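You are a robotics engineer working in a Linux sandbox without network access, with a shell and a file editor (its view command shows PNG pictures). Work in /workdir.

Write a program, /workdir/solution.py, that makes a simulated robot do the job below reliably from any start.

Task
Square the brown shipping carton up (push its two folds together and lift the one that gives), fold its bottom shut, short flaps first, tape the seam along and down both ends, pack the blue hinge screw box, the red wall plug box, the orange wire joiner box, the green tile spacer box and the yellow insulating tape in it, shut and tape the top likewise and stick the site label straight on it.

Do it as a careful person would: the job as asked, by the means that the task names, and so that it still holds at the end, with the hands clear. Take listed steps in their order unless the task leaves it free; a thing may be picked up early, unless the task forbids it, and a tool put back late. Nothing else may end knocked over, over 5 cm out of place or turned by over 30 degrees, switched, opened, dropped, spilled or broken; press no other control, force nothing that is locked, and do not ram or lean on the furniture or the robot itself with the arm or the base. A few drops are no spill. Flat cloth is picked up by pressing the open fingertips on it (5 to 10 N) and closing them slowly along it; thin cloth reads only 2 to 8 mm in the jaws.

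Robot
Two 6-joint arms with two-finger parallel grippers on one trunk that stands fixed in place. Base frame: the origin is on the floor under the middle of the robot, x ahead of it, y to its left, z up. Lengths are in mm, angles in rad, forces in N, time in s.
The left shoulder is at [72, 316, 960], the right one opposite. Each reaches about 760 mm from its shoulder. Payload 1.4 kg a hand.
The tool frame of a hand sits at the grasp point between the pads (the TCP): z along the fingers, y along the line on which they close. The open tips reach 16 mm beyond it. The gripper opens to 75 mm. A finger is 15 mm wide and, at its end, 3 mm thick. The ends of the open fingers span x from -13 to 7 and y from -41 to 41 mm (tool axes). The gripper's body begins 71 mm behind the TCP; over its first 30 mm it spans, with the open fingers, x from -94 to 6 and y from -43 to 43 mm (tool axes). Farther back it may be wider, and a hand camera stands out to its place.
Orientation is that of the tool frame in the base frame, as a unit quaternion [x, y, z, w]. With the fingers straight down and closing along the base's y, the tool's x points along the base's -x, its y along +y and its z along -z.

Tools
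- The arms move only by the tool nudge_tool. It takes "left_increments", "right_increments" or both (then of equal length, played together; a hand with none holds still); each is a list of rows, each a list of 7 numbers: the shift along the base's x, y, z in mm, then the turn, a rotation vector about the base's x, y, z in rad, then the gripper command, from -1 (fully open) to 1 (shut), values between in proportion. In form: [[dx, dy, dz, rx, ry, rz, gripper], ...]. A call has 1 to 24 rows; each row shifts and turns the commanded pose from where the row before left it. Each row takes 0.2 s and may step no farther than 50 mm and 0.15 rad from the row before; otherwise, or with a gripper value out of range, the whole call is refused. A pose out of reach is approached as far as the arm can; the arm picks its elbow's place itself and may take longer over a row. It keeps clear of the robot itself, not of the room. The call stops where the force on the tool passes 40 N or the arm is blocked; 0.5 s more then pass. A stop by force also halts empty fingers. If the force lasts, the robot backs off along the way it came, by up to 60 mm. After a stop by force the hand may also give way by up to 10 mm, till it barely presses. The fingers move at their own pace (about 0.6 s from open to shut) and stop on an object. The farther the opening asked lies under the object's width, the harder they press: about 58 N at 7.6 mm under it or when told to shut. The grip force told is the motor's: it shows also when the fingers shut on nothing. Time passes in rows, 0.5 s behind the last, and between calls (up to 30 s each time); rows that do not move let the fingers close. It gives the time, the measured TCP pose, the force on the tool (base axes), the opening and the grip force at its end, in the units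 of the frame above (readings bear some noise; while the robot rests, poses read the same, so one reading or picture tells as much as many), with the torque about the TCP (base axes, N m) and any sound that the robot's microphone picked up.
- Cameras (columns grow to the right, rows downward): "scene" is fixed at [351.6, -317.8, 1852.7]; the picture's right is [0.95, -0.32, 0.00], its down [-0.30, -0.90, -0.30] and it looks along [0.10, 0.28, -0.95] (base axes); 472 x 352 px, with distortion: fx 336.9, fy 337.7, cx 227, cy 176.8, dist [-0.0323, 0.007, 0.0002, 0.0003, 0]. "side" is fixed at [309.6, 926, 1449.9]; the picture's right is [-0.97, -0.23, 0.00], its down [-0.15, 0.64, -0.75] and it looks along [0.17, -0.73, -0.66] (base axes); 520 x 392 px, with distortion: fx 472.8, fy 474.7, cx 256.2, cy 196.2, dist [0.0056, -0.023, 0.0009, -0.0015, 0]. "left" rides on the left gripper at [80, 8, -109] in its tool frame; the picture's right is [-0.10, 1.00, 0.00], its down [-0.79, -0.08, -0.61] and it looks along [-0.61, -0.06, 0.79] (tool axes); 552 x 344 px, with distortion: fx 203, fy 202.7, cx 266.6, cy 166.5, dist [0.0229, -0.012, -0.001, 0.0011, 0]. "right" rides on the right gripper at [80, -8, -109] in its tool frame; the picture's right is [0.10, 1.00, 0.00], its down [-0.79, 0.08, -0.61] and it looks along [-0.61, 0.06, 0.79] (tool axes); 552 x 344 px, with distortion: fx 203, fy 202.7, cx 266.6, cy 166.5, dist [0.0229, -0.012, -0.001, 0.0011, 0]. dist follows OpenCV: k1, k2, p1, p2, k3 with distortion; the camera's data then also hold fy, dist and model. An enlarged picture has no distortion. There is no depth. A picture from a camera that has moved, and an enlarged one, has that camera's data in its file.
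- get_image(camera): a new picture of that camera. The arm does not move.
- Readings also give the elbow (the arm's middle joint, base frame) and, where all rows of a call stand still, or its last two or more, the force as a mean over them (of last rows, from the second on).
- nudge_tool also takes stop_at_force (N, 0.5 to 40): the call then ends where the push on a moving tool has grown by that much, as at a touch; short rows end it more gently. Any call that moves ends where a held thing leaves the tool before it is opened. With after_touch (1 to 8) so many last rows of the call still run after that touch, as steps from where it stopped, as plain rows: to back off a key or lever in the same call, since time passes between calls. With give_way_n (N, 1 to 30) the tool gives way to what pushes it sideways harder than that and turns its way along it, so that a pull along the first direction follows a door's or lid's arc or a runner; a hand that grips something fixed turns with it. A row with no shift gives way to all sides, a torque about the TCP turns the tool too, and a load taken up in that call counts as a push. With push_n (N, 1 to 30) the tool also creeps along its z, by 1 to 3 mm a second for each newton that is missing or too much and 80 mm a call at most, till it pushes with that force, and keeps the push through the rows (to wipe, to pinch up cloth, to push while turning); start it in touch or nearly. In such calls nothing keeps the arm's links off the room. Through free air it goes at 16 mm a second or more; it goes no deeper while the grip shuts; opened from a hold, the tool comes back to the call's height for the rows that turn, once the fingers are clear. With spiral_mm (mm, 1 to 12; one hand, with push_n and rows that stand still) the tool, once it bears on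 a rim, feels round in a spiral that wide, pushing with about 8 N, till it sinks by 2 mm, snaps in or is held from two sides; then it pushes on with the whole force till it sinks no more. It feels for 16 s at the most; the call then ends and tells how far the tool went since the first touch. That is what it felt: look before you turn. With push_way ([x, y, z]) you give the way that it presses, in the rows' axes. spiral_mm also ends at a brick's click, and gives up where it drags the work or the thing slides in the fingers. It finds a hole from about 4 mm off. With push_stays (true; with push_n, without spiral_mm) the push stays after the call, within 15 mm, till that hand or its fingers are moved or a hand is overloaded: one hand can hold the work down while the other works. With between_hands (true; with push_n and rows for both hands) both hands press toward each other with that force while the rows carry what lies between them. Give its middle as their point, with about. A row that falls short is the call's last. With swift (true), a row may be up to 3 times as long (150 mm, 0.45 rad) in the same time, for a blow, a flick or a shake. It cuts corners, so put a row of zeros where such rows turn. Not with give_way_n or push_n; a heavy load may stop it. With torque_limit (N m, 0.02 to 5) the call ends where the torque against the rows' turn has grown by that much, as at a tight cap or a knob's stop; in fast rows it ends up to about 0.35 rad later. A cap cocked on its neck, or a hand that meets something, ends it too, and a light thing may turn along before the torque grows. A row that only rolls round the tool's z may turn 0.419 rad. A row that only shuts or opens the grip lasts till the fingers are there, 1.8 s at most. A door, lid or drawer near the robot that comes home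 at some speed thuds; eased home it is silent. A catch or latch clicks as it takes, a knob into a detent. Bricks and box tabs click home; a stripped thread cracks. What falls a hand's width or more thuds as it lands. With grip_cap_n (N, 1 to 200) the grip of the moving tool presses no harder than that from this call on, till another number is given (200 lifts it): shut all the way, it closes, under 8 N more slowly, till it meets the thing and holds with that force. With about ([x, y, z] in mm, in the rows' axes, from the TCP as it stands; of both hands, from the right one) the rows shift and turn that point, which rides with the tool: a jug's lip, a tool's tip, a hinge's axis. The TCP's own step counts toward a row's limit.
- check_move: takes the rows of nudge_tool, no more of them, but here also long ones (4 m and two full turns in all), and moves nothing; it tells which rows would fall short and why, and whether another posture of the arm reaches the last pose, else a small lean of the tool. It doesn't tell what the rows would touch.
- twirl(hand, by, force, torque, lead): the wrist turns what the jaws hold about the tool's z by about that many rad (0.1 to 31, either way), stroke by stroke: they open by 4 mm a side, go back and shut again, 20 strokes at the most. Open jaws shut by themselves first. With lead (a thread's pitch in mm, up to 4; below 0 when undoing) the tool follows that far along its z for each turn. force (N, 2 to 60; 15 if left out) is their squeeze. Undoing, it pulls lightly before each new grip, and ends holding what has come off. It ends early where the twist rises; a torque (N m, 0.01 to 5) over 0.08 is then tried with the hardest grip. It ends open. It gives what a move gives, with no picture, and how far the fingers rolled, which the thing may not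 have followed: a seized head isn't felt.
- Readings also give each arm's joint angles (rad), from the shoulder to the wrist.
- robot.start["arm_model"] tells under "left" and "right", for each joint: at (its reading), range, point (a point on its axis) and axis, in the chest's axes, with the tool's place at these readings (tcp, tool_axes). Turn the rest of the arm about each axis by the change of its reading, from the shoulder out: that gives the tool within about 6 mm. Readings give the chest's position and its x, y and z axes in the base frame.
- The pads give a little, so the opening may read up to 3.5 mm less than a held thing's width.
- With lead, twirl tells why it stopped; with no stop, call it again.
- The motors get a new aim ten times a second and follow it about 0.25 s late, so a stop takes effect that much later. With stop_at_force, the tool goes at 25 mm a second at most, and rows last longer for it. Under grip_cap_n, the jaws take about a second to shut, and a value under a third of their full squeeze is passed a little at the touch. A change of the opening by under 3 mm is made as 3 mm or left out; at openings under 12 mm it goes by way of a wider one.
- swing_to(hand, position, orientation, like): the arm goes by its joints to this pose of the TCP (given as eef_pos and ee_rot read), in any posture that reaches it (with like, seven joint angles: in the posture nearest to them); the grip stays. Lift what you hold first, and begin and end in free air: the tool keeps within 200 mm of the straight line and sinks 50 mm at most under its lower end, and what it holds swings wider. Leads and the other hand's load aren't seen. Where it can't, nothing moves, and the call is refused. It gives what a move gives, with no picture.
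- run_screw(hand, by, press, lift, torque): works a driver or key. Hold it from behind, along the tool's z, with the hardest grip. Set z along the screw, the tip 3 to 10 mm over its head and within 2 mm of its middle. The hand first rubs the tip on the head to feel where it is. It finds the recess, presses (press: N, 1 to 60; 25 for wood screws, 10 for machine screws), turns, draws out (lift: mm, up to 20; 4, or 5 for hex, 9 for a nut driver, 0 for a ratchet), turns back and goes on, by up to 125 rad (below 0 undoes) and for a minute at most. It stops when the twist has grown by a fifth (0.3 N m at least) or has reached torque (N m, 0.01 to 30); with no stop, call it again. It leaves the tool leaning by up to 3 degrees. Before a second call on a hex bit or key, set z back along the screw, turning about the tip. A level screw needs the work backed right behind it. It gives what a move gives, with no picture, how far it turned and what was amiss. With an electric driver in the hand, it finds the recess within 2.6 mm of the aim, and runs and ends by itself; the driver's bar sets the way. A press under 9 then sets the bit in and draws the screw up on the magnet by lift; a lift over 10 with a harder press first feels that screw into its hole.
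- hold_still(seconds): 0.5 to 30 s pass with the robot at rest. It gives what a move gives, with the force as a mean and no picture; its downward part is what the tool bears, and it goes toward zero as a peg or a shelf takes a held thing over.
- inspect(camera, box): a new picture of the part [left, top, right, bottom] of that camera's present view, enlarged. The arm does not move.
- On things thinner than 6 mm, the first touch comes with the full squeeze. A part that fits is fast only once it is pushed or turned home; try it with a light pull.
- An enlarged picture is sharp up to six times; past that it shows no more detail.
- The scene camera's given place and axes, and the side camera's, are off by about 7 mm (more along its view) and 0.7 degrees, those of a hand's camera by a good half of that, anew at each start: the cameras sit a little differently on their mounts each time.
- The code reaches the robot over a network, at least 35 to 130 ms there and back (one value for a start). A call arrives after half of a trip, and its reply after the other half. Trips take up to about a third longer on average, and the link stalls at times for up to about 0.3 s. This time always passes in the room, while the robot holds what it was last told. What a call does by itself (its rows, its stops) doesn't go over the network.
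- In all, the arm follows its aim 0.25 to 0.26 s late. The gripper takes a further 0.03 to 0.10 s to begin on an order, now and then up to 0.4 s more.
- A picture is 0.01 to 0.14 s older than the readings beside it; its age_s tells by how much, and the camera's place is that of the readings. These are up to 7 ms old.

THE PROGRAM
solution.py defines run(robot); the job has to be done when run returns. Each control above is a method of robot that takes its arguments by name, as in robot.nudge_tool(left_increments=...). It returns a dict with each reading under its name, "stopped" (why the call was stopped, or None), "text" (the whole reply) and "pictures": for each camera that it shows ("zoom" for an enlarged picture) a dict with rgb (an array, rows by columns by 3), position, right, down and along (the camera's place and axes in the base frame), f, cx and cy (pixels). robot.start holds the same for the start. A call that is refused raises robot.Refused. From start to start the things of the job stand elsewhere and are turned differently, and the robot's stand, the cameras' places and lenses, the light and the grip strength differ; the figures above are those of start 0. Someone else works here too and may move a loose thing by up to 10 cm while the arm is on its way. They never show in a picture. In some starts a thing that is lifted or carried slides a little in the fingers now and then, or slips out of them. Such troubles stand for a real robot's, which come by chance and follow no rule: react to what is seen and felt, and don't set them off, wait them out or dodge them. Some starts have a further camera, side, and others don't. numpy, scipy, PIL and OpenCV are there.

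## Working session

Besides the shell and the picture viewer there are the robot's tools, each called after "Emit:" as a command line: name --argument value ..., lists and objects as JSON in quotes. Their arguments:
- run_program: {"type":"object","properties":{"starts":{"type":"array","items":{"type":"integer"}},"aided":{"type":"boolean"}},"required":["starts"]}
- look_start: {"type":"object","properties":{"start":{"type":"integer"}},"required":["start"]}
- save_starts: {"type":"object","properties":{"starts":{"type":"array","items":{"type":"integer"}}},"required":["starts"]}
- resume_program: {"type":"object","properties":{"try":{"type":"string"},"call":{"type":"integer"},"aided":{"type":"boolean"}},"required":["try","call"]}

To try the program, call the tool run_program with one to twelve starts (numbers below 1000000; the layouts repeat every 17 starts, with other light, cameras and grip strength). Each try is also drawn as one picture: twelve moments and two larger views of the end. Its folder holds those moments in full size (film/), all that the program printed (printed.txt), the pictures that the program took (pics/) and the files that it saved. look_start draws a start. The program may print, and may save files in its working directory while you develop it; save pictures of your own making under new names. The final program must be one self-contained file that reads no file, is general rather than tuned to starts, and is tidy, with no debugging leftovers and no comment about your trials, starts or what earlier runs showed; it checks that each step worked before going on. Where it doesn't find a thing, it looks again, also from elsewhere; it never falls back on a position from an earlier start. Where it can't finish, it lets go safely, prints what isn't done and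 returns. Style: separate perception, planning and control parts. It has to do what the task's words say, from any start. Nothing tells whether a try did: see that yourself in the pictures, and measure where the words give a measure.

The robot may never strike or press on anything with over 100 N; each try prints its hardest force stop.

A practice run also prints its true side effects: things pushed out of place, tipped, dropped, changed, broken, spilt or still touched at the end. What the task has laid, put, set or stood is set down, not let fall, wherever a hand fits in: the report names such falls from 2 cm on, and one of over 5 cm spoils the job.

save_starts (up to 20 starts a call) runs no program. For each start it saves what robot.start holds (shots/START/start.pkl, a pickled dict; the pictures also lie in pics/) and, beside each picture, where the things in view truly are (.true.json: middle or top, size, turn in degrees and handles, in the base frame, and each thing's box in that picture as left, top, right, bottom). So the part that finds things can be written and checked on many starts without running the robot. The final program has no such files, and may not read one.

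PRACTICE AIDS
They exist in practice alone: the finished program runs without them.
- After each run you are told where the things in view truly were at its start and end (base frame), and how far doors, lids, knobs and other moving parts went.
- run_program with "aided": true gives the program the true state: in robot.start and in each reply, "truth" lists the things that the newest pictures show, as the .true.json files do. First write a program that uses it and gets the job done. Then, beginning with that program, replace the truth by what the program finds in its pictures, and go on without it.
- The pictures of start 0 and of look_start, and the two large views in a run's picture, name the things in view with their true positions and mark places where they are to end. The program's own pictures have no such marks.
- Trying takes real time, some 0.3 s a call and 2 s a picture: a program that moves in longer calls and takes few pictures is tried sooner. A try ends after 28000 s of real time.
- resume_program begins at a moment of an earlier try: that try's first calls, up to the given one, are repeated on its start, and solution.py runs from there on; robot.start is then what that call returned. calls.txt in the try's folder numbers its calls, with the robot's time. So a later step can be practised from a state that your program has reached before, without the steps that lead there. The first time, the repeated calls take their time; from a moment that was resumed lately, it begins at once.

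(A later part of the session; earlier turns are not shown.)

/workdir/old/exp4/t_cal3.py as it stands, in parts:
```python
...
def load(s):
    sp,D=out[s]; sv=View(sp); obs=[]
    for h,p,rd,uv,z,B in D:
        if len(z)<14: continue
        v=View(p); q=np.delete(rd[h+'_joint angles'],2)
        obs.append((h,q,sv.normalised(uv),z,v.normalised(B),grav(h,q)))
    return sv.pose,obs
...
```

```bash
cd /workdir; cat src/j_route.py src/e_find.py src/d_camera.py
```

```text
# ======================================================================================
# PLANNING: clearance and free routes
# ======================================================================================
LEVER = vec(520, 520, 420, 280, 200, 90)  # mm that the hand moves, at most, for 1 rad of each joint
ROUTE_LOW, ROUTE_HIGH = vec(-1.4, -1, 0.45, -1.44, 0.3, -1.96), vec(1.4, 1.5, 2.7, 1.44, 2.84, 1.96)


class Obstacles:
    """Many boxes, measured against in one go."""

    def __init__(self, boxes):
        self.R = np.array([box.pose.R for box in boxes])
        self.p = np.array([box.pose.p for box in boxes])[:, None]
        self.half = np.array([box.half for box in boxes])[:, None]

    def clearance(self, balls):
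        d = np.abs((balls[:, :3] - self.p) @ self.R) - self.half
        return float((np.sqrt((np.maximum(d, 0) ** 2).sum(-1)) + np.minimum(d.max(-1), 0) - balls[:, 3]).min())


def gap_between(a, b):
    return float((cdist(a[:, :3], b[:, :3]) - a[:, 3:] - b[:, 3]).min())


class Space:
    """What one arm, with the given outline of its hand, has to keep clear of."""

    def __init__(self, arm, outline, boxes, other_arm=None):
        self.arm, self.outline, self.boxes, self.other_arm = arm, outline, boxes, other_arm
        self.obstacles = Obstacles(list(boxes) + TRUNK + [TABLE])

    def clearance(self, q):
        balls = self.arm.balls(q, self.outline)
        room = self.obstacles.clearance(balls)
        return room if self.other_arm is None else min(room, gap_between(balls, self.other_arm))

    def ease(self, pose, enough):
        """The clearance at a tool pose, up to `enough`, less a penalty where a joint is near its end."""
        q = self.arm.joints(pose)
        strain = max(0.0, 0.1 - joint_margin(q))
        return -100 * strain - 50 if strain > 0.1 else min(self.clearance(q), enough) - 100 * strain

    def route(self, start, goal, wanted=25.0):
        """Joint waypoints from start to goal; near a tight end the route only has to gain room."""
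        ends = [(q, self.clearance(q)) for q in (start, goal)]
        rng = np.random.default_rng(1)

        def length(a, b):
            return norm((a - b) * LEVER)

        def reach(a, b):
            """The share of the straight way from a to b that is free."""
            t, last, whole = 0.0, 0.0, max(length(a, b), 1e-6)
            while last < 1:
                q = a + t * (b - a)
                spare = self.clearance(q) - min([wanted] + [c - 2 + 0.05 * length(q, end) for end, c in ends])
                if spare < 0:
                    break
                t, last = min(1.0, t + max(8.0, 0.6 * spare) / whole), t
            return last

        def grow(tree, target):
            """Extends the tree's nearest branch toward the target; True when it gets there."""
            branch = tree[int(np.argmin(np.linalg.norm((np.array([b[-1] for b in tree]) - target) * LEVER, axis=1)))]
            share = reach(branch[-1], target)
            if share > 0:
                tree.append(branch + [branch[-1] + (share if share == 1 else 0.8 * share) * (target - branch[-1])])
            return share == 1

        def shortened(path):
            for _ in range(60):
                i, j = sorted(rng.integers(0, len(path) - 1, 2))
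                whole = rng.random() < 0.5
                a, b = (path[i], path[j + 1]) if whole else (path[k] + rng.random() * (path[k + 1] - path[k]) for k in (i, j))
                if i < j and reach(a, b) == 1:
                    path = path[:i + 1] + ([] if whole else [a, b]) + path[j + 1:]
            return path

        if reach(start, goal) == 1:
            return [goal]
        trees = [[[start]], [[goal]]]
        low, high = np.min([ROUTE_LOW, start, goal], 0), np.max([ROUTE_HIGH, start, goal], 0)
        above = [self.arm.joints(self.arm.tool(q).moved(up * Z).backed(back))
                 for up, back in ((70, 0), (50, 60), (150, 0), (130, 80)) for q in (start, goal)]
        for turn in range(1200):
            own, other = trees[turn % 2], trees[1 - turn % 2]
            centre = own[rng.integers(len(own))][-1] if rng.random() < 0.6 else start + rng.random() * (goal - start)
            target = above[turn] if turn < len(above) else centre + rng.normal(size=6) * rng.uniform(20, 130) / LEVER.clip(250)
            grow(own, np.clip(target, low, high))
            if grow(other, own[-1][-1]):
                return shortened(trees[0][-1] + trees[1][-1][-2::-1])[1:]
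        require(wanted > 10, 'no free way for the %s arm' % self.arm.hand)
        return self.route(start, goal, wanted - 8)

    def poses(self, start, goal):
        """The route as tool poses, about a row apart."""
        poses = []
        for q in self.route(start, goal):
            a, b = self.arm.tool(start), self.arm.tool(q)
            n = math.ceil(max(norm(a.p - b.p) / 36, a.angle_to(b) / 7, np.abs(q - start).max() / 0.14, 1))
            poses += [self.arm.tool(start + (q - start) * (i + 1) / n) for i in range(n)]
            start = q
        return poses

    def way_up(self, pose, rise):
        """Tool poses that lead up out of a narrow place, each as free as a small sidestep can make it."""
        rng, path = np.random.default_rng(2), [pose]
        while path[-1].p[2] < pose.p[2] + rise:
            above = path[-1].moved(12 * Z)
            steps = np.vstack([np.zeros(6), rng.normal(size=(50, 6)) * (2.5, 2.5, 0, 0.025, 0.025, 0.01)])
            trials = [(above.turned(exp_rot(step[3:]), above.p).moved(step[:3]), norm(step / (1, 1, 1, 0.01, 0.01, 0.01))) for step in steps]
            path.append(max(trials, key=lambda trial: self.ease(trial[0], 14) - 0.15 * trial[1])[0])
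        return path

    def viewpoint(self, lens, points, normal, seed):
        """A tool pose from which the hand's camera has points on a face in plain sight, squarely and near."""
        rng, centre, found = np.random.default_rng(seed), points.mean(0), []
        for _ in range(4000):
            axes, way = heading(rng.uniform(15, 110), rng.uniform(-90, 90)), unit(normal + 0.5 * Z + 0.5 * rng.normal(size=3))
            distance = rng.uniform(220, 480)
            pose = Pose(centre + distance * way - axes @ self.arm.mount.p, axes)
            view = lens.seen_from(pose * self.arm.mount)
            if view.inside(view.project(points), 15).all() and self.arm.margin([pose]) > 0.15:
                found.append((np.dot(way, normal) / math.sqrt(distance), len(found), pose))
        for _, _, pose in sorted(found, reverse=True):
            hidden = np.vstack([placed(self.outline[self.outline[:, 2] > -100], pose), self.other_arm])
            if self.clearance(self.arm.joints(pose)) > 30 and in_sight(pose * self.arm.mount.p, points, self.boxes, hidden).all():
                return pose
        raise Trouble('the %s hand has no place to look from' % self.arm.hand)


# ======================================================================================
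# PERCEPTION: things on the table, by their coloured outlines
# ======================================================================================
Sighting = collections.namedtuple('Sighting', 'pose misfit')
NOT_SEEN = Sighting(None, math.inf)


def best_of(fits):
    return min((Sighting(*f) for f in fits), key=lambda s: s.misfit, default=NOT_SEEN)


def long_way(patch):
    _, (a, b), angle = cv2.minAreaRect(patch)
    return angle if a > b else angle + 90


def find_goods(chart, goods):
    """Tries the full colour and a paler one, for faces that glare."""
    (length, width, height), (low, high, saturation) = goods.size, goods.colour
    shape = np.vstack([ring((0, 0, s * height / 2), length / 2) for s in (-1, 1)]) if goods.round else corners(goods.size)
    patches = [p for share in (1, 0.75) for p in chart.patches(chart.coloured(low, high, share * saturation), 0.3 * length * width)[:5]]
    return best_of(chart.fit([(shape, p)], TABLE_Z + height / 2, long_way(p) + (vec(0) if goods.round else vec(0, -35, 35, 90)))
                   for p in patches if cv2.contourArea(p) < 4.5 * length * width)


def shows_goods(view, carton, goods):
    """Whether a thing's colour shows inside the open carton."""
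    chart = Chart([view], carton.pose.p[:2] - 130, carton.pose.p[:2] + 130, TABLE_Z + 45)
    patches = chart.patches(chart.coloured(*goods.colour), 0.15 * goods.size[0] * goods.size[1])
    return any(carton.covers(np.append(patch.mean(0), 0)) for patch in patches)


def find_gun(chart):
    patches = chart.patches(chart.coloured(*GUN_RED), 1500, close=1.5)[:6]
    fits = []
    for handle, hub in itertools.permutations(patches, 2):
        way = np.subtract(cv2.minAreaRect(hub)[0], cv2.minAreaRect(handle)[0])
        if abs(norm(way) - norm(HUB[:2])) < 45:
            fits.append(chart.fit([(corners(HANDLE), handle), (ring(HUB, HUB_RADIUS), hub)], GUN_Z, [deg(math.atan2(way[1], way[0])) - 11]))
    return best_of(fits)


def find_label(chart):
    """The white label, on a chart at its own height; its fixed end is the one with the dark feeder behind it."""
    blue, area = cv2.GaussianBlur(chart.rgb[..., 2], (0, 0), 0.8), LABEL[0] * LABEL[1]
    patches = [p for level in range(70, 250, 15) for p in chart.patches(blue > level, 0.6 * area, close=4, thin=7)]
    patches = sorted(patches, key=lambda p: abs(cv2.contourArea(p) - area))[:8]
    found = best_of(chart.fit([(corners(vec(*LABEL) - (3, 3, 0)), p)], chart.z, [long_way(p)]) for p in patches)
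    if found.pose is None:
        return found
    beside = np.array([[x, y, 0] for x in (48, 56, 64) for y in (-48, 48)] + [[70, y, 0] for y in (-25, 0, 25)])
    ways = [found.pose, found.pose * Pose(R=rot(Z, 180))]
    pixels = [(((way * beside)[:, :2] - chart.low) / chart.step).astype(int).clip(0, np.array(blue.shape[::-1]) - 1) for way in ways]
    return Sighting(ways[int(np.argmin([chart.hsv[p[:, 1], p[:, 0], 2].mean() for p in pixels]))], found.misfit)


def find_board(chart):
    """The middle of the white instruction board's foot, x pointing behind it."""
    blue = chart.rgb[..., 2]
    table, fits = np.median(blue[chart.coloured(8, 35, 30)]), []
    for level in (1.2, 1.35, 1.5, 1.7):
        for patch in chart.patches((blue > level * table) & (chart.points[..., 0] > 480), 25000, close=6, thin=16):
            outline = cv2.approxPolyDP(patch, 5, True)[:, 0].astype(float)
            sides = [(a, b) for a, b in zip(outline, np.roll(outline, 1, 0)) if abs(b[1] - a[1]) > 200]
            for a, b in sorted(sides, key=lambda s: s[0][0] + s[1][0])[:1]:
                yaw = wrap(deg(math.atan2(a[0] - b[0], b[1] - a[1])), 180)
                fits.append((level_pose(*(a + b) / 2, TABLE_Z, yaw), abs(norm(b - a) - 405) / 15))
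    return best_of(fits)


def tape_cells(K, hand):
    """Middles of the 20 mm lengths of tape that a hand's half of the carton needs: along the seam, and down the end."""
    s = SIDE[hand]
    return K * np.array([(0, s * y, TOP) for y in range(10, 120, 20)]), K * np.array([(0, s * END, TOP - z) for z in (12, 30, 48)])


def shows_tape(view, K, cells):
    """Whether every cell differs in hue or gloss from the bare card to either side of it."""
    along = unit(cells[1] - cells[0])

    def colours(across):
        points = cells[:, None] + np.array([x * K.R[:, 0] + t * along for x in across for t in (-3, 0, 3)])
        return np.median(np.log(view.sample(points)[0] + 5.0), 1)

    red, green, blue = (colours((-15, -12, -9, 9, 12, 15)) - (colours((34, 37, 40)) + colours((-34, -37, -40))) / 2).T
    return bool(np.all(np.abs(red - green) + 0.5 * np.abs(green - blue) + 0.25 * np.abs(green) > 0.06))


# ======================================================================================
# PERCEPTION: pictures
# ======================================================================================
class View:
    """A picture with the pinhole camera that took it."""

    def __init__(self, picture, pose=None):
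        self.rgb = np.ascontiguousarray(picture['rgb'])
        axes = np.column_stack([picture['right'], picture['down'], picture['along']])
        self.pose = pose or Pose(picture['position'], Rotation.from_matrix(axes).as_matrix())
        self.K = np.array([[picture['f'], 0, picture['cx']], [0, picture.get('fy', picture['f']), picture['cy']], [0, 0, 1.]])
        self.dist = np.array(picture.get('dist', np.zeros(5)), float)
        self.size = np.array(self.rgb.shape[1::-1])

    def seen_from(self, pose):
        view = copy.copy(self)
        view.pose = pose
        return view

    def project(self, points):
        c = self.pose.inv() * points
        depth = np.maximum(c[..., 2], 1e-3)
        x, y = np.clip(c[..., 0] / depth, -9, 9), np.clip(c[..., 1] / depth, -9, 9)
        k1, k2, p1, p2 = self.dist[:4]
        r2 = np.minimum(x * x + y * y, 2.8)
        g = 1 + k1 * r2 + k2 * r2 * r2
        u = x * g + 2 * p1 * x * y + p2 * (r2 + 2 * x * x)
        v = y * g + p1 * (r2 + 2 * y * y) + 2 * p2 * x * y
        return np.stack([self.K[0, 0] * u + self.K[0, 2], self.K[1, 1] * v + self.K[1, 2]], -1)

    def normalised(self, pixels):
        return cv2.undistortPoints(pixels.reshape(-1, 1, 2), self.K, self.dist).reshape(pixels.shape)

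    def inside(self, pixels, margin=0):
        return np.all((pixels >= margin) & (pixels <= self.size - 1 - margin), -1)

    def sample(self, points):
        """Colours at a 2-D array of points in space, and which of the points the picture shows."""
        pixels = self.project(points).astype(np.float32)
        seen = self.inside(pixels, 1) & ((points - self.pose.p) @ self.pose.R[:, 2] > 20)
        return cv2.remap(self.rgb, pixels[..., 0], pixels[..., 1], cv2.INTER_LINEAR), seen

    def window(self, points):
        """The box of pixels, shaped like the picture, that holds the points."""
        pixels = self.project(points)
        low, high = pixels.min(0), pixels.max(0)
        half = np.clip(((high - low) / self.size).max(), 1 / 6, 1) * self.size / 2
        middle = np.clip((low + high) / 2, half, self.size - half)
        return [int(round(v)) for v in (*(middle - half), *(middle + half))]


def disc(radius):
    return cv2.getStructuringElement(cv2.MORPH_ELLIPSE, (2 * round(radius) + 1,) * 2)


DIRECTIONS = ring((0, 0, 0), 1)[:, :2]


class Chart:
    """Pictures taken from one place, laid flat on a level: columns run along x and rows along y."""

    def __init__(self, views, low, high, z, step=1.25):
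        self.eye, self.low, self.z, self.step = views[0].pose.p, np.array(low, float), z, step
        x, y = np.meshgrid(np.arange(low[0], high[0], step), np.arange(low[1], high[1], step))
        self.points = np.dstack([x, y, np.full_like(x, z)])
        self.paint(views)

    def paint(self, views):
        self.rgb = np.zeros(self.points.shape, np.uint8)
        for view in views:
            colours, seen = view.sample(self.points)
            self.rgb[seen] = colours[seen]
        self.hsv = cv2.cvtColor(cv2.GaussianBlur(self.rgb, (0, 0), 0.8), cv2.COLOR_RGB2HSV).astype(np.int16)

    def coloured(self, low, high, saturation):
        hue = (self.hsv[..., 0] - low) % 180
        return (hue <= high - low) & (self.hsv[..., 1] >= saturation) & (self.hsv[..., 2] > 25)

    def patches(self, mask, least, close=3.0, thin=2.0):
        """Convex outlines (x, y) of the mask's patches of at least that area, the largest first."""
        mask = cv2.morphologyEx(mask.astype(np.uint8), cv2.MORPH_CLOSE, disc(close / self.step))
        cv2.drawContours(mask, cv2.findContours(mask, cv2.RETR_EXTERNAL, cv2.CHAIN_APPROX_SIMPLE)[0], -1, 1, cv2.FILLED)
        mask = cv2.morphologyEx(mask, cv2.MORPH_OPEN, disc(thin / self.step))
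        hulls = [cv2.convexHull(c) for c in cv2.findContours(mask, cv2.RETR_EXTERNAL, cv2.CHAIN_APPROX_SIMPLE)[0]]
        hulls = [(self.low + self.step * h[:, 0]).astype(np.float32) for h in hulls]
        return sorted((h for h in hulls if cv2.contourArea(h) >= least), key=cv2.contourArea, reverse=True)

    def shadow(self, points):
        """Where points in space show on the chart."""
        return self.eye[:2] + (points - self.eye)[..., :2] * ((self.z - self.eye[2]) / (points[..., 2:] - self.eye[2]))

    def fit(self, pairs, z, yaws):
        """The level pose that lays each shape's outline on its patch, and the misfit in mm."""
        reach = [(patch @ DIRECTIONS.T).max(0) for _, patch in pairs]

        def misfit(x):
            pose = level_pose(x[0], x[1], z, x[2])
            gaps = np.concatenate([(self.shadow(pose * shape) @ DIRECTIONS.T).max(0) - r for (shape, _), r in zip(pairs, reach)])
            return gaps - np.clip(np.median(gaps), -1.5, 1.5)

        best = min((least_squares(misfit, [*pairs[0][1].mean(0), yaw], loss='cauchy') for yaw in yaws), key=lambda r: r.cost)
        return level_pose(best.x[0], best.x[1], z, best.x[2]), float(np.sqrt(np.mean(best.fun ** 2)))
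```

```bash
cd /workdir; cat src/f_edges.py; cat dry.py; cat lg; ls runs | tail -20
```

```text
# ======================================================================================
# PERCEPTION: the carton, by its edges
# ======================================================================================
def box_edges(boxes, piece):
    """The boxes' longer edges in short pieces: their two ends, and a point just outside each."""
    pieces = []
    for box in boxes:
        for a, b, c in ((0, 1, 2), (1, 2, 0), (2, 0, 1)):
            if box.half[a] > 10:
                cuts = np.linspace(-box.half[a], box.half[a], max(1, round(2 * box.half[a] / piece)) + 1)
                local = np.zeros((4, len(cuts) - 1, 3, 3))
                local[..., a] = np.column_stack([cuts[:-1], cuts[1:], (cuts[:-1] + cuts[1:]) / 2])
                local[..., b] = vec(1, 1, -1, -1)[:, None, None] * (box.half[b] + vec(0, 0, 0.4))
                local[..., c] = vec(1, -1, 1, -1)[:, None, None] * (box.half[c] + vec(0, 0, 0.4))
                pieces.append(box.pose * local.reshape(-1, 3, 3))
    return np.vstack(pieces)


def in_sight(eye, points, boxes, balls):
    """Which points neither the boxes nor the balls hide from the eye."""
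    free = np.ones(len(points), bool)
    for box in boxes:
        start, way = (points - box.pose.p) @ box.pose.R, (eye - points) @ box.pose.R + 1e-9
        ends = np.stack([(-box.half - start) / way, (box.half - start) / way])
        enter, leave = ends.min(0).max(1), ends.max(0).min(1)
        free &= (enter > leave) | (leave < 0) | (enter > 1)
    if balls is not None:
        far = np.linalg.norm(points - eye, axis=1)[:, None]
        offset = balls[:, :3] - eye
        along = (points - eye) / far @ offset.T
        free &= ~((along > 0) & (along < far) & ((offset ** 2).sum(1) - along ** 2 < (balls[:, 3] + 3) ** 2)).any(1)
    return free


def edge_profiles(view, ends, normals, reach):
    """For each piece of edge, how much of an edge the picture shows at each half pixel across it."""
    picture = cv2.GaussianBlur(np.log(view.rgb.astype(np.float32) + 10), (0, 0), 0.6)
    along = np.linspace(0.12, 0.88, 9)[:, None, None]
    across = np.arange(-2 * reach - 1, 2 * reach + 2)[:, None] / 2
    spots = (ends[:, None, None, 0] * (1 - along) + ends[:, None, None, 1] * along + normals[:, None, None] * across).astype(np.float32)
    rows = spots.reshape(-1, len(across), 2)
    colours = cv2.remap(picture, rows[..., 0], rows[..., 1], cv2.INTER_LINEAR, borderMode=cv2.BORDER_REPLICATE)
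    colours = colours.reshape(*spots.shape[:3], 3)
    slope = np.median(colours[:, :, 2:] - colours[:, :, :-2], axis=1)
    strength = np.abs(slope.mean(-1)) + np.abs(slope[..., 0] - slope[..., 2])
    return strength / (strength + 0.03)


def fit_edges(views, build, start, spread, hidden=None, piece=28.0):
    """Parameters for which the boxes that `build` makes of them lie on the pictures' edges.

    Also gives how far, from 0 to 1, the edges in sight stand out from the pictures' grain.
    """
    x, start, spread = np.array(start, float), np.array(start, float), np.array(spread, float)
    rng = np.random.default_rng(0)
    for scale in (1.0, 0.4, 0.15, 0.05):
        boxes, tables, slopes = build(x), [], []
        pieces = box_edges(boxes, piece)
        nudged = [box_edges(build(x + d), piece)[:, 2] for d in np.diag(0.01 * spread)]
        for view in views:
            pixels = view.project(pieces)
            way = pixels[:, 1] - pixels[:, 0]
            length = np.linalg.norm(way, axis=1) + 1e-9
            keep = view.inside(pixels, 2).all(1) & (length > 5) & (pieces[:, 2, 2] > TABLE_Z - 2)
            keep &= ((pieces[:, 2] - view.pose.p) @ view.pose.R[:, 2] > 30) & in_sight(view.pose.p, pieces[:, 2], boxes, hidden)
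            if keep.any():
                normals = (way[:, ::-1] * (1, -1) / length[:, None])[keep]
                slope = scale * np.column_stack([((view.project(n[keep]) - pixels[keep, 2]) * normals).sum(1) * 100 for n in nudged])
                tables.append((view, pixels[keep, :2], normals))
                slopes.append(slope)
        if not tables:
            return x, 0.0
        slopes = np.vstack(slopes)
        reach = int(min(120, 8 + 2.5 * np.linalg.norm(slopes, axis=1).max()))
        profiles = np.vstack([edge_profiles(*t, reach) for t in tables])
        mean, deviation, rows = np.zeros(len(x)), np.ones(len(x)), np.arange(len(profiles))
        for _ in range(12):
            blur = max(0.6, 0.25 * np.median(np.linalg.norm(slopes * deviation, axis=1)))
            table = cv2.GaussianBlur(profiles, (0, 1), 2 * blur) - cv2.blur(profiles, (int(16 * blur) + 25, 1))
            trials = mean + deviation * rng.normal(size=(2500, len(x)))
            columns = np.clip(2 * (trials @ slopes.T + reach), 0, 4 * reach).round().astype(int)
            score = table[rows, columns].mean(1) - 0.001 * (((x + scale * spread * trials - start) / spread) ** 2).sum(1)
            elite = trials[np.argsort(score)[-60:]]
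            mean, deviation = elite.mean(0), 0.3 * deviation + 0.7 * elite.std(0)
        x = x + scale * spread * mean
    near = profiles[rows[:, None], np.clip(2 * (slopes @ mean + reach)[:, None] + np.arange(-16, 17), 0, 4 * reach).round().astype(int)]
    grain = np.median(near)
    return x, float(np.clip(2 * (near[:, 14:19].max(1) - grain) / (1 - grain), 0, 1).mean())


def fit_carton(views, guess, hidden=None, spread=24):
    """The carton near a guess, and how well it fits: 1 or more is a clear fit. `spread` is in mm and degrees."""
    flat, rigid = guess.shear == FLAT, guess.lying or guess.upper == FOLDED
    start = (guess.x, guess.y, guess.yaw) + (() if flat else (guess.shear,) if rigid else (guess.shear, *guess.upper))
    slant = 0.5 if FOLDED in (guess.upper, guess.lower) else 2 + abs(guess.shear) / 8 if guess.lying else spread / 2
    spreads = (spread, spread, spread / 4, slant) + tuple(spread / 2 if abs(angle) > 5 else 2 for angle in guess.upper)

    def carton(x):
        return guess.but(x=x[0], y=x[1], yaw=x[2], shear=FLAT if flat else x[3], upper=tuple(x[4:]) or guess.upper)

    x, score = fit_edges(views, lambda x: carton(x).boxes(), start, spreads[:len(start)], hidden)
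    found = carton(x).but(upper=FOLDED) if min(carton(x).upper[:2]) > 70 else carton(x)
    return found, score / (0.68 if flat else 0.73 if rigid else 0.8)


def search_carton(views, guesses, hidden):
    """The carton in one of the guessed states, but shifted by up to a hand's length and turned."""
    best = None, 0.0
    for i in range(1, 26):
        far, turn = 26 * math.sqrt(i), 25 * (i % 3 - 1) * (i > 7)
        starts = [guess.but(x=guess.x + far * cos(137.5 * i), y=guess.y + far * sin(137.5 * i), yaw=guess.yaw + turn) for guess in guesses]
        best = max([best] + [fit_carton(views, start, hidden) for start in starts], key=lambda fit: fit[1])
        if best[1] > 1.05:
            break
    return best[0]


def guess_flat_carton(chart):
    """The flat carton, roughly, from the two dark slots between its flaps."""
    grey = np.log(chart.rgb.mean(-1, dtype=np.float32) + 10)
    card = cv2.blur(chart.coloured(8, 30, 45).astype(np.float32), (21, 21)) > 0.6
    dark = cv2.blur(np.minimum(cv2.morphologyEx(grey, cv2.MORPH_BLACKHAT, disc(6 / chart.step)), 0.5) * card, (3, 3))
    along = np.arange(-132, 133, 6)
    weights = np.where(np.abs(along) > LONG_HINGE, 1.0, -0.7)
    guesses = []
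    for yaw in range(-40, 41, 2):
        shifts = np.outer(along / chart.step, (cos(yaw), sin(yaw))).round().astype(int)
        score = sum(w * np.roll(dark, -s[::-1], (0, 1)) for w, s in zip(weights, shifts))
        row, column = np.unravel_index(np.argmax(score), score.shape)
        guesses.append((score[row, column], (*chart.points[row, column], yaw)))
    slots = level_pose(*max(guesses)[1])
    return Carton(*(slots * (50 * Y))[:2], slots.yaw, True, FLAT, UP, UP)


# Edges of the gun that the hand's own camera sees: the handle's two ends and sides, then the sides of the steel plate over it.
GUN_EDGES = np.array([((-62, -6, -11), (-62, 6, -11)), ((50, -6, -27), (50, 6, -27))] +
                     [((x, y, -9), (x + 25, y, -9)) for x in (-55, 18) for y in (-11, 11)] +
                     [((51.5, -13.6, -29), (60, -14.9, -29)), ((51.5, 38.7, -29), (60, 38.6, -29))])


def redness(view):
    red, green, blue = np.moveaxis(view.rgb.astype(np.float32) + 6, -1, 0)
    view = copy.copy(view)
    view.rgb = np.dstack([300 + 500 * np.clip(1 - (np.maximum(green, blue) + np.abs(green - blue)) / red, 0.05, 0.4)] * 3)
    return view


def find_held_gun(whole, close, tool):
    """The gun in the tool frame, from the hand's own picture and an enlarged one of where the handle meets the plate."""
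    start, weights = vec(25, 0, 20, -15, 0), vec(2, 2, 1, 1, 2, 2, 3, 3)
    rough, fine = [redness(whole)] * 6, [redness(whole)] * 4 + [redness(close)] * 2 + [close] * 2

    def held(x):
        return Pose(x[:3], rot(Y, x[3]) @ rot(Z, x[4]))

    def gap_to_edge(view, edge, reach):
        """How far, as a function of x, a model's edge lies from the strongest edge near it in the view."""
        ends, zoom = view.project(tool * held(x) * edge), view.K[0, 0] / 200
        normal, reach = unit((ends[1] - ends[0])[::-1] * (1, -1)), round(reach * zoom)
        profile = edge_profiles(view, ends[None], normal[None], reach)[0]
        require(view is close or profile.max() > 0.4, 'the tape gun is not in the hand')
        found = normal @ ends.mean(0) + np.argmax(profile) / 2 - reach
        return lambda x: (normal @ view.project(tool * held(x) * edge.mean(0)) - found) / zoom

    x = start
    for views, reaches in ((rough, (60, 60, 8, 8, 8, 8)), (rough, (6,) * 6), (fine, (4,) * 6), (fine, (4,) * 7 + (9,)), (fine, (3,) * 8)):
        gaps = list(map(gap_to_edge, views, GUN_EDGES, reaches))
        x = least_squares(lambda x: [w * gap(x) for w, gap in zip(weights, gaps)] + list((x - start) / (30, 2, 10, 12, 3)), x, loss='soft_l1').x
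    return held(x)
#!/usr/bin/env python3
"""dry.py [layouts] [-v] [-s first last] [-e seed]: kinematic dry run of the whole job with perfect sight"""
import sys,glob,pickle,time,traceback
for f in sorted(glob.glob('/workdir/src/[a-y]_*.py')): exec(compile(open(f).read(),f,'exec'))
np.set_printoptions(precision=0,suppress=True,linewidth=200)
LAY=pickle.load(open('/workdir/old/lay.pkl','rb')); V='-v' in sys.argv
def opt(k,n): 
    if k not in sys.argv: return None
    i=sys.argv.index(k); v=sys.argv[i+1:i+1+n]; del sys.argv[i:i+1+n]; return v
RANGE=opt('-s',2); SEED=opt('-e',1); EXTRA=opt('-x',1)
def get(L,word):
    for k,v in L.items():
        if word in k and v is not None and len(v): return np.array(v if np.ndim(v)==1 else v[0],float)
def furnish(room,n):
    L=LAY[n]; c=get(L,'carton'); room.carton=Carton(c[0],c[1],c[2]+90,True,FLAT,UP,UP)
    for g in GOODS: v=get(L,g.name); room.goods[g]=level_pose(v[0],v[1],TABLE_Z+g.size[2]/2,v[2])
    v=get(L,'gun'); v=vec(c[0]+24,c[1]-391,2) if v is None else v; room.gun=level_pose(v[0],v[1],GUN_Z,v[2])*Pose((-90,-17,0))
    v=get(L,'label'); room.feeder=level_pose(v[0],v[1],LABEL_Z,v[2]+90)
    v=get(L,'board'); room.board=level_pose(v[0],v[1],TABLE_Z,v[2])
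class Fake:
    def __init__(s):
        s.P={h:ideal_arm(h,PARKED)[2] for h in HANDS}; s.W={h:75 for h in HANDS}; s.t=0; s.n=0; s.start=s.reply(); s.notes=[]
        s.start['pictures']=pickle.load(open('/workdir/shots/8/start.pkl','rb'))['pictures']
    def reply(s):
        r=dict(stopped=None,text='',time_s=s.t)
        for h in HANDS:
            q=ideal_joints(h,s.P[h]); r[h+'_eef_pos']=s.P[h].p; r[h+'_ee_rot']=Rotation.from_matrix(s.P[h].R).as_quat(); r[h+'_joint angles']=np.insert(q,2,0); r[h+'_grip_width']=s.W[h]
        return r
    def hold_still(s,seconds): s.t+=seconds; return s.reply()
    def nudge_tool(s,**k):
        s.n+=1
        for h in HANDS:
            for row in k.get(h+'_increments',[]):
                assert norm(row[:3])<=50 and norm(row[3:6])<=0.15,row
                s.P[h]=Pose(s.P[h].p+row[:3],exp_rot(row[3:6])@s.P[h].R); s.W[h]=(1-row[6])*37.5; n=len(k[h+'_increments'])
        s.t+=0.5+0.2*n; return s.reply()
def require(c,why):
    if not c and ('no free' in why or 'no way' in why): raise Trouble(why)
FOUND={}
def find_gun(ch): return Sighting(W.room.gun,0)
def find_goods(ch,g): return Sighting(W.room.goods[g],0)
def shows_tape(v,K,cells): return True
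def shows_goods(*a): return True
TAPED=set(); ACTED=[False]
Eyes.held_gun=lambda s:Pose((30,0,22),rot(Y,-18))
Eyes.picture=lambda *a,**k:None
Eyes.chart=lambda *a,**k:None
Eyes.carton=lambda s,g:g[0]
Eyes.survey=lambda s:None
_width=Arms.width
Arms.width=lambda s,h: 22 if h=='right' and getattr(s,'load',{}).get(h) and s.load[h].weight else _width(s,h)
_rec=Work.recover
def rec(s): NOTES.append('RECOVER '+str(sys.exc_info()[1])); _rec(s)
Work.recover=rec
_move=Arms.move
def move(s,goals,**k):
    fr=sys._getframe(1)
    while fr.f_code.co_name in('go','go_on','shift','settle','travel','roll','stand_back','dab'): tr=fr.f_code.co_name; fr=fr.f_back
    where='%s:%d'%(fr.f_code.co_name,fr.f_lineno-fr.f_code.co_firstlineno); before=dict(s.goal); _move(s,goals,**k); out=[]
    G={h:g if isinstance(g,list) else [g] for h,g in goals.items()}; worst=collections.defaultdict(lambda:999)
    inside=[]
    others=Obstacles(W.room.boxes(without=('carton',*inside)+(('gun',) if 'gun' in where else ())+((CUR,) if CUR else ()))+TRUNK); tab=Obstacles([TABLE]); car=Obstacles(W.room.carton.boxes())
    for i in range(max(map(len,G.values()))):
        B={}
        for h in HANDS:
            P=G[h][min(i,len(G[h])-1)] if h in G else s.goal[h]; q=s.model[h].joints(P); B[h]=s.model[h].balls(q,s.outline(h))
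            if h in G:
                m=joint_margin(q); qa=ideal_joints(h,s.aim_for(h,P))
                if 100*m<worst[h[0]+'m']: worst[h[0]+'m']=100*m; jj=np.argmin(np.minimum(q-JOINT_LOW,JOINT_HIGH-q))+1; FOUND[h[0]+'m']=jj
                for key,O in(('o',others),('t',tab),('c',car)): worst[h[0]+key]=min(worst[h[0]+key],O.clearance(B[h]))
        worst['gap']=min(worst['gap'],gap_between(B['left'],B['right']))
    lim=dict(m=4,o=5,t=-3,c=-6,p=8)
    bad=['%s %.0f'%(k+(str(FOUND[k]) if k[-1]=='m' else ''),v) for k,v in worst.items() if V or v<lim[k[-1]]]
    NOTES.extend(where+' '+b for b in bad)
Arms.move=move
_joints=Arms.joints
Arms.joints=lambda s,h: s.model[h].joints(s.goal[h]) if hasattr(s,'goal') else _joints(s,h)
if EXTRA: exec(open(EXTRA[0]).read())
ALL=collections.defaultdict(list); STAT=[]
for n in [int(a) for a in sys.argv[1:] if a.isdigit()] or range(17):
    f=Fake(); W=Work(f); furnish(W.room,n); W.carton_seen_at=0; NOTES=[]; t0=time.time()
    if SEED:
        rng=np.random.default_rng(int(SEED[0])+n)
        for h in HANDS:
            e=rng.normal(size=15)*ARM_DOUBT; W.arms.model[h]=Arm(h,e[:6],e[6:9],e[9:12])
    for i,step in enumerate(STEPS):
        if i==0 or RANGE and not int(RANGE[0])<=i<=int(RANGE[1]): continue
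        if RANGE and i==int(RANGE[0]) and i>3: W.room.carton=Carton(*SITE,0,False,0,UP if i in(4,5,13,14,19,20) else FOLDED if i in(11,26) else (52,52,84,84),FOLDED if i>11 else UP)
        CUR=next((g for g in GOODS if g.name in step.name),None)
        try:
            ACTED[0]=False
            for k in range(3):
                if step.done(W) or k and not CUR: break
                step.act(W); ACTED[0]=True
                if k: NOTES.append('second go')
        except Exception as e:
            NOTES.append('FAIL %s: %s'%(step.name,' '.join(traceback.format_exc().split())[-200:] if not isinstance(e,Trouble) else e)); 
            if not CUR: break
            W.arms.load['left']=None; W.room.goods.pop(CUR,None); W.room.packed[CUR]=slots(CUR)[0]
        if i==1 and V: NOTES.append('flat at %s from %s'%(np.round(W.room.carton[:3]),LAY[n]['carton'] if 'carton' in LAY[n] else get(LAY[n],'carton')))
        ALL[n]+=['%d %s'%(i,x) for x in NOTES]; NOTES=[]
    ALL[n]+=NOTES
    STAT.append('%d:%d/%.0f/%.0f'%(n,f.n,f.t,time.time()-t0))
G=collections.defaultdict(list)
for n,notes in ALL.items():
    for x in dict.fromkeys(notes):
        m=re.match(r'(.*) (-?\d+)$',x); G[m.group(1) if m else x].append((n,int(m.group(2))) if m else (n,None))
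for k,v in sorted(G.items(),key=lambda kv:int((re.match(r'\d+',kv[0]) or [99])[0])):
    print(k,'all %s'%min((b for a,b in v),key=lambda b:b or 0) if len({a for a,b in v})==len(ALL)>2 else ' '.join('L%d'%a+('' if b is None else ':%d'%b) for a,b in v))
print('calls/robot s/cpu',' '.join(STAT[:3]))
#!/usr/bin/env python3
"""lg [run|-] [first step] [last step] [regex]: the log of a run"""
import sys,glob,re,os
a=sys.argv[1:]+[None]*4
runs=sorted(glob.glob('/workdir/runs/*'),key=lambda s:(int(os.path.basename(s).split('_')[0]),s))
if a[0] in(None,'-'): a[0]=os.path.basename(runs[-1]).split('_')[0]
n,_,st=a[0].partition('_')
for r in runs:
    b=os.path.basename(r)
    if int(b.split('_')[0])!=int(n) or (st and b.split('start')[1]!=st): continue
    print('#####',b); step=-1; lo=int(a[1] or -1); hi=int(a[2] or (a[1] if a[1] else 99))
    for l in open(r+'/log.txt'):
        m=re.match(r'== (\d+)',l)
        if m: step=int(m.group(1))
        if lo<=step<=hi and re.search(a[3] or '',l): print(l.rstrip().replace('-0 ','0 ').replace('-0)','0)'))
054_start8
055_start8
056_start8
057_start13
057_start2
057_start3
057_start8
060_start0
060_start3
060_start6
060_start8
061_start3
062_start0
062_start12
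062_start2
062_start3
063_start0
064_start0
065_start0
066_start0
```

```bash
cd /workdir; cat rep.py; cat src/b_robot.py | sed -n 1,200p; sed -n 1,152p src/a_geom.py | grep -n "def \|^class " 
```

```text
"""helpers for editing the sources"""
import re
def sub(f,a,b,n=1):
    p='/workdir/src/'+f; s=open(p).read(); assert s.count(a)>=1,('missing',a); assert n==0 or s.count(a)==n,('count',s.count(a),a); open(p,'w').write(s.replace(a,b))
def fn(f,name,new):
    """replaces a top-level function or class"""
    p='/workdir/src/'+f; s=open(p).read(); m=re.search(r'^(def|class) %s\b.*?(?=^\n\n\S|\Z)'%name,s,re.S|re.M); assert m,name
    new=new.strip('\n'); open(p,'w').write(s[:m.start()]+(new+'\n'+s[m.end():] if new else s[m.end():].lstrip('\n')))
def meth(f,name,new):
    p='/workdir/src/'+f; s=open(p).read(); ms=list(re.finditer(r'^    def %s\(.*?(?=^\n    def |^\n    @|^\n\n\S|\Z)'%name,s,re.S|re.M)); assert len(ms)==1,name; m=ms[0]
    new=new.strip('\n'); open(p,'w').write(s[:m.start()]+(new+'\n'+s[m.end():] if new else s[m.end()+1:]))


# ======================================================================================
# MODELS: the robot (each arm has six joints: yaw, three pitches, wrist swing, roll)
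# ======================================================================================
HANDS = ('left', 'right')
SIDE = {'left': 1.0, 'right': -1.0}
OTHER = {'left': 'right', 'right': 'left'}
UPPER_ARM, FOREARM, FOREARM_BEND = 264.0, math.hypot(245, 60), math.atan2(60, 245)
WRIST_LINK, TCP_FROM_WRIST = 74.0, vec(44.0, 0, 166.3)
JOINT_LOW = vec(-2.57, -1.52, FOREARM_BEND + 0.12, -1.52, 0.1, -2.045)
JOINT_HIGH = vec(3.0, 2.04, 3.04, 1.52, 3.04, 2.045)
JOINT_STIFFNESS = vec(80, 80, 80, 10, 10, 10)  # N m / rad
TIP = vec(-2, 0, 16)                           # middle of the shut fingertips, in the tool frame
MOUNT = {'left': Pose((80.1, 7.9, -109.1), exp_rot((-0.4967, -0.5475, 1.6014))),
         'right': Pose((80.1, -7.9, -109.1), exp_rot((-0.5334, -0.484, 1.4153)))}
TRUNK = [Box(Pose((60, 0, 870)), (160, 800, 100)), Box(Pose((40, 0, 1100)), (100, 100, 500))]


def arm_base(hand):
    return vec(60, 300 * SIDE[hand], 960)


def ideal_arm(hand, q):
    """A point on each joint's axis, each axis, and the tool pose, as the robot reckons them at joints q."""
    s = SIDE[hand]
    base = exp_rot(-s * q[0] * Z)
    upper, fore, link = (base @ exp_rot(pitch * Y) for pitch in np.cumsum(q[1:4]) - (0, math.pi / 2, math.pi / 2))
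    shoulder = arm_base(hand) + 20 * base[:, 0]
    elbow = shoulder + UPPER_ARM * upper[:, 2]
    pitch = elbow + fore @ vec(245, 0, 60)
    wrist = pitch + WRIST_LINK * link[:, 0]
    R = link @ exp_rot(s * (q[4] - math.pi / 2) * Z) @ exp_rot(-s * q[5] * X) @ np.column_stack([-Z, Y, X])
    axes = np.array([-s * Z, base[:, 1], base[:, 1], base[:, 1], s * link[:, 2], -s * R[:, 2]])
    return np.array([arm_base(hand), shoulder, elbow, pitch, wrist, wrist]), axes, Pose(wrist + R @ TCP_FROM_WRIST, R)


def ideal_joints(hand, pose):
    """The inverse of ideal_arm; toward a pose that is too far, the arm is stretched straight."""
    s = SIDE[hand]
    wrist = pose.p - pose.R @ TCP_FROM_WRIST - arm_base(hand)
    yaw = math.atan2(wrist[1], wrist[0])
    R = exp_rot(-yaw * Z) @ pose.R
    pitch, swing, roll = math.atan2(-R[2, 2], R[0, 2]), math.asin(np.clip(R[1, 2], -1, 1)), math.atan2(R[1, 0], R[1, 1])
    out, up = math.hypot(*wrist[:2]) - 20 - WRIST_LINK * math.cos(pitch), wrist[2] + WRIST_LINK * math.sin(pitch)
    bend = math.acos(np.clip((out ** 2 + up ** 2 - UPPER_ARM ** 2 - FOREARM ** 2) / (2 * UPPER_ARM * FOREARM), -1, 1))
    shoulder = math.atan2(out, up) - math.atan2(FOREARM * math.sin(bend), UPPER_ARM + FOREARM * math.cos(bend))
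    elbow = bend + FOREARM_BEND
    return vec(-s * yaw, shoulder, elbow, wrap(pitch - shoulder - elbow + math.pi / 2, 2 * math.pi), math.pi / 2 + s * swing, -s * roll)


def joint_margin(q):
    return float(min(np.min(q - JOINT_LOW), np.min(JOINT_HIGH - q)))


@functools.lru_cache(maxsize=None)
def hand_balls(width):
    """Balls that outline the hand in its tool frame, at an opening in whole mm."""
    parts = []
    for s in (-1, 1):
        inner, outer = s * (width / 2 + 1.5), s * (width / 2 + 25)
        for tip, root in (((4, inner, 14), (4, inner, -68)), ((4, inner, 14), (4, outer, -60)),
                          ((-9, inner, 14), (-25, inner, -22)), ((-25, inner, -22), (-88, inner, -66)),
                          ((-9, inner, 14), (-40, outer, -62)), ((4, outer, -62), (-88, outer, -66))):
            parts.append(beads(tip, root, 1.5, 9))
        parts += [beads((-4, s * 33, -84), (-84, s * 33, -84), 12, 16)]
    parts += [beads((x, -17, -84), (x, 17, -84), 12, 17) for x in (-4, -84)]
    parts += [beads((-44, 0, -110), (-44, 0, -166), 33, 20), beads((0, 0, -135), (80, 0, -130), 8, 12),
              beads((88, -8, -124), (88, 8, -124), 20, 16)]
    return np.vstack(parts)


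class Arm:
    """An arm as it truly is: sagging, with joint zeros that are off (rad), on a stand that is off, with its camera."""

    def __init__(self, hand, zeros=0.0, stand_shift=0.0, stand_turn=0.0, mount=None):
        self.hand, self.zeros, self.mount = hand, zeros, mount or MOUNT[hand]
        turn = exp_rot(vec(-2 * SIDE[hand], -23, -4 * SIDE[hand]) / 1000 + stand_turn)
        self.stand = Pose().turned(turn, arm_base(hand)).moved(vec(5, 0, -2) + stand_shift)

    def unread(self, q):
        """By how much the joints stand beyond their readings."""
        wrist = 1.9 * math.sin(q[1] + q[2] + q[3])
        elbow = wrist + 5.2 * math.sin(q[1] + q[2] - FOREARM_BEND)
        shoulder = elbow + 8 * math.sin(q[1])
        return self.zeros + vec(0, 0.8 * shoulder, 1.1 * elbow, 2.5 * wrist, 0, 0) / 1000

    def tool(self, q):
        return self.stand * ideal_arm(self.hand, q + self.unread(q))[2]

    def joints(self, pose):
        q = ideal_joints(self.hand, self.stand.inv() * pose)
        return q - self.unread(q)

    def margin(self, poses):
        return min(joint_margin(self.joints(pose)) for pose in poses)

    def balls(self, q, outline):
        """Balls round the arm's links and round the hand, whose outline is given in the tool frame."""
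        (_, shoulder, elbow, pitch, wrist, _), axes, tool = ideal_arm(self.hand, q + self.unread(q))
        motor = wrist + 55 * SIDE[self.hand] * axes[4]
        bracket = elbow + 60 * exp_rot(-(math.pi / 2 - FOREARM_BEND) * axes[2]) @ unit(pitch - elbow)
        links = ((0.7 * shoulder + 0.3 * elbow, elbow, 46, 45), (elbow, bracket, 56, 30), (bracket, pitch, 56, 40), (elbow, pitch, 50, 60),
                 (pitch, motor, 40, 35), (wrist, motor, 36, 30))
        return placed(np.vstack([placed(outline, tool)] + [beads(*link) for link in links]), self.stand)

    def command(self, pose):
        """The aim to give the robot so that the soft arm rests at the pose while it exerts the pose's loads."""
        q = self.joints(pose)
        points, axes, _ = ideal_arm(self.hand, q)
        torque = sum(np.cross(axes, point - points) @ force / 1000 for force, point in pose.loads)
        return ideal_arm(self.hand, np.clip(q + torque / JOINT_STIFFNESS, JOINT_LOW, JOINT_HIGH))[2]
20:class Trouble(Exception):
24:def require(condition, complaint):
36:def vec(*v):
40:def norm(v):
44:def unit(v):
48:def sin(degrees):
52:def cos(degrees):
56:def wrap(angle, period=360.0):
60:def exp_rot(rotation_vector):
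64:def log_rot(R):
68:def rot(axis, degrees):
72:class Pose:
75:    def __init__(self, p=(0, 0, 0), R=None, loads=()):
78:    def __mul__(self, other):
83:    def inv(self):
86:    def moved(self, shift):
89:    def backed(self, distance):
92:    def turned(self, R, about):
95:    def pushing(self, force, point):
98:    def blend(self, other, t):
101:    def angle_to(self, other):
105:    def yaw(self):
109:def level_pose(x, y, z, yaw):
113:def tool_axes(along, camera_side):
120:def heading(pitch, azimuth=0.0, roll=0.0):
125:def corners(size):
129:def ring(centre, radius):
134:class Box:
137:    def __init__(self, pose, size):
140:    def corners(self):
144:def beads(a, b, radius, gap):
151:def placed(balls, pose):
```

```bash
cd /workdir; ls runs/056_start8 runs/056_start8/film | head -60; cat exp/l2.py 2>/dev/null | head -60; python3 - <<'E'
import pickle,numpy as np
L=pickle.load(open('old/lay.pkl','rb'))
for n in range(17):
    d=L[n]; print(n,{k.split()[-1][:6]:np.round(np.array(v if np.ndim(v)==1 else v[0],float)).astype(int).tolist() for k,v in d.items() if v is not None and len(v) and any(s in k for s in('label','gun','board','carton'))})
E
```

```text
runs/056_start8:
calls.txt
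film
film.png
hist.pkl
log.txt
pics
printed.txt
s001_a_side.pkl
s001_a_side.png
s002_over_side.pkl
s002_over_side.png
s003_z55_side.pkl
s003_z55_side.png
s004_z38_side.pkl
s004_z38_side.png
s005_z20_side.pkl
s005_z20_side.png
s006_down_side.pkl
s006_down_side.png
s007_hold_side.pkl
s007_hold_side.png
s008_open_side.pkl
s008_open_side.png
s009_out_side.pkl
s009_out_side.png
s010_out_side.pkl
s010_out_side.png
s011_out_side.pkl
s011_out_side.png
s012_out_side.pkl
s012_out_side.png
s013_away_side.pkl
s013_away_side.png
s014_p-12_side.pkl
s014_p-12_side.png
s015_p-30_side.pkl
s015_p-30_side.png
s016_p-48_side.pkl
s016_p-48_side.png
s017_end_side.pkl
s017_end_side.png
solution.py

runs/056_start8/film:
00_412s.png
01_412s.png
02_434s.png
03_434s.png
04_434s.png
05_434s.png
06_460s.png
07_460s.png
08_460s.png
09_460s.png
10_465s.png
11_465s.png
0 {'carton': [520, 100, -90], 'gun': [544, -291, 2], 'label': [440, -415, -90], 'board': [817, -8, 0, 436]}
1 {'carton': [470, 50, -90], 'label': [390, -465, -90], 'board': [765, -58, 0, 440]}
2 {'carton': [465, 7, -100], 'gun': [428, -359, -7], 'label': [363, -529, -84], 'board': [611, -156, -2, 434]}
3 {'carton': [405, -25, -73], 'gun': [530, -385, 10], 'label': [512, -556, -129], 'board': [665, -65, 12, 421]}
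4 {'carton': [499, 107, -83], 'gun': [564, -235, -2], 'label': [427, -442, -72], 'board': [690, 98, 6, 425]}
5 {'carton': [370, 0, -90], 'gun': [394, -391, 2], 'label': [290, -515, -90], 'board': [670, -102, 0, 441]}
6 {'carton': [381, 43, -83], 'label': [334, -505, -113], 'board': [695, -1, -11, 431]}
7 {'carton': [463, 18, -107], 'gun': [496, -359, -5], 'label': [349, -523, -104], 'board': [701, -69, 4, 436]}
8 {'carton': [470, 0, -90], 'gun': [494, -391, 2], 'label': [390, -515, -90], 'board': [759, -106, 0, 435]}
9 {'carton': [437, 26, -83], 'gun': [535, -323, -9], 'label': [450, -507, -78], 'board': [718, -18, 0, 441]}
10 {'carton': [435, -18, -99], 'gun': [390, -395, 0], 'label': [373, -533, -115], 'board': [626, -134, 3, 413]}
11 {'carton': [420, 0, -90], 'gun': [444, -391, 2], 'label': [340, -515, -90], 'board': [722, -111, 0, 435]}
12 {'carton': [377, 121, -75], 'label': [490, -396, -81], 'board': [775, 61, 0, 414]}
13 {'carton': [370, 0, -90], 'label': [290, -515, -90], 'board': [691, -99, 0, 443]}
14 {'carton': [393, -15, -82], 'label': [353, -528, -120], 'board': [676, -50, 7, 443]}
15 {'carton': [404, -20, -103], 'gun': [523, -356, 0], 'label': [403, -553, -109], 'board': [637, -38, 8, 427]}
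16 {'carton': [520, 50, -90], 'gun': [544, -341, 2], 'label': [440, -465, -90], 'board': [821, -51, 0, 440]}
```

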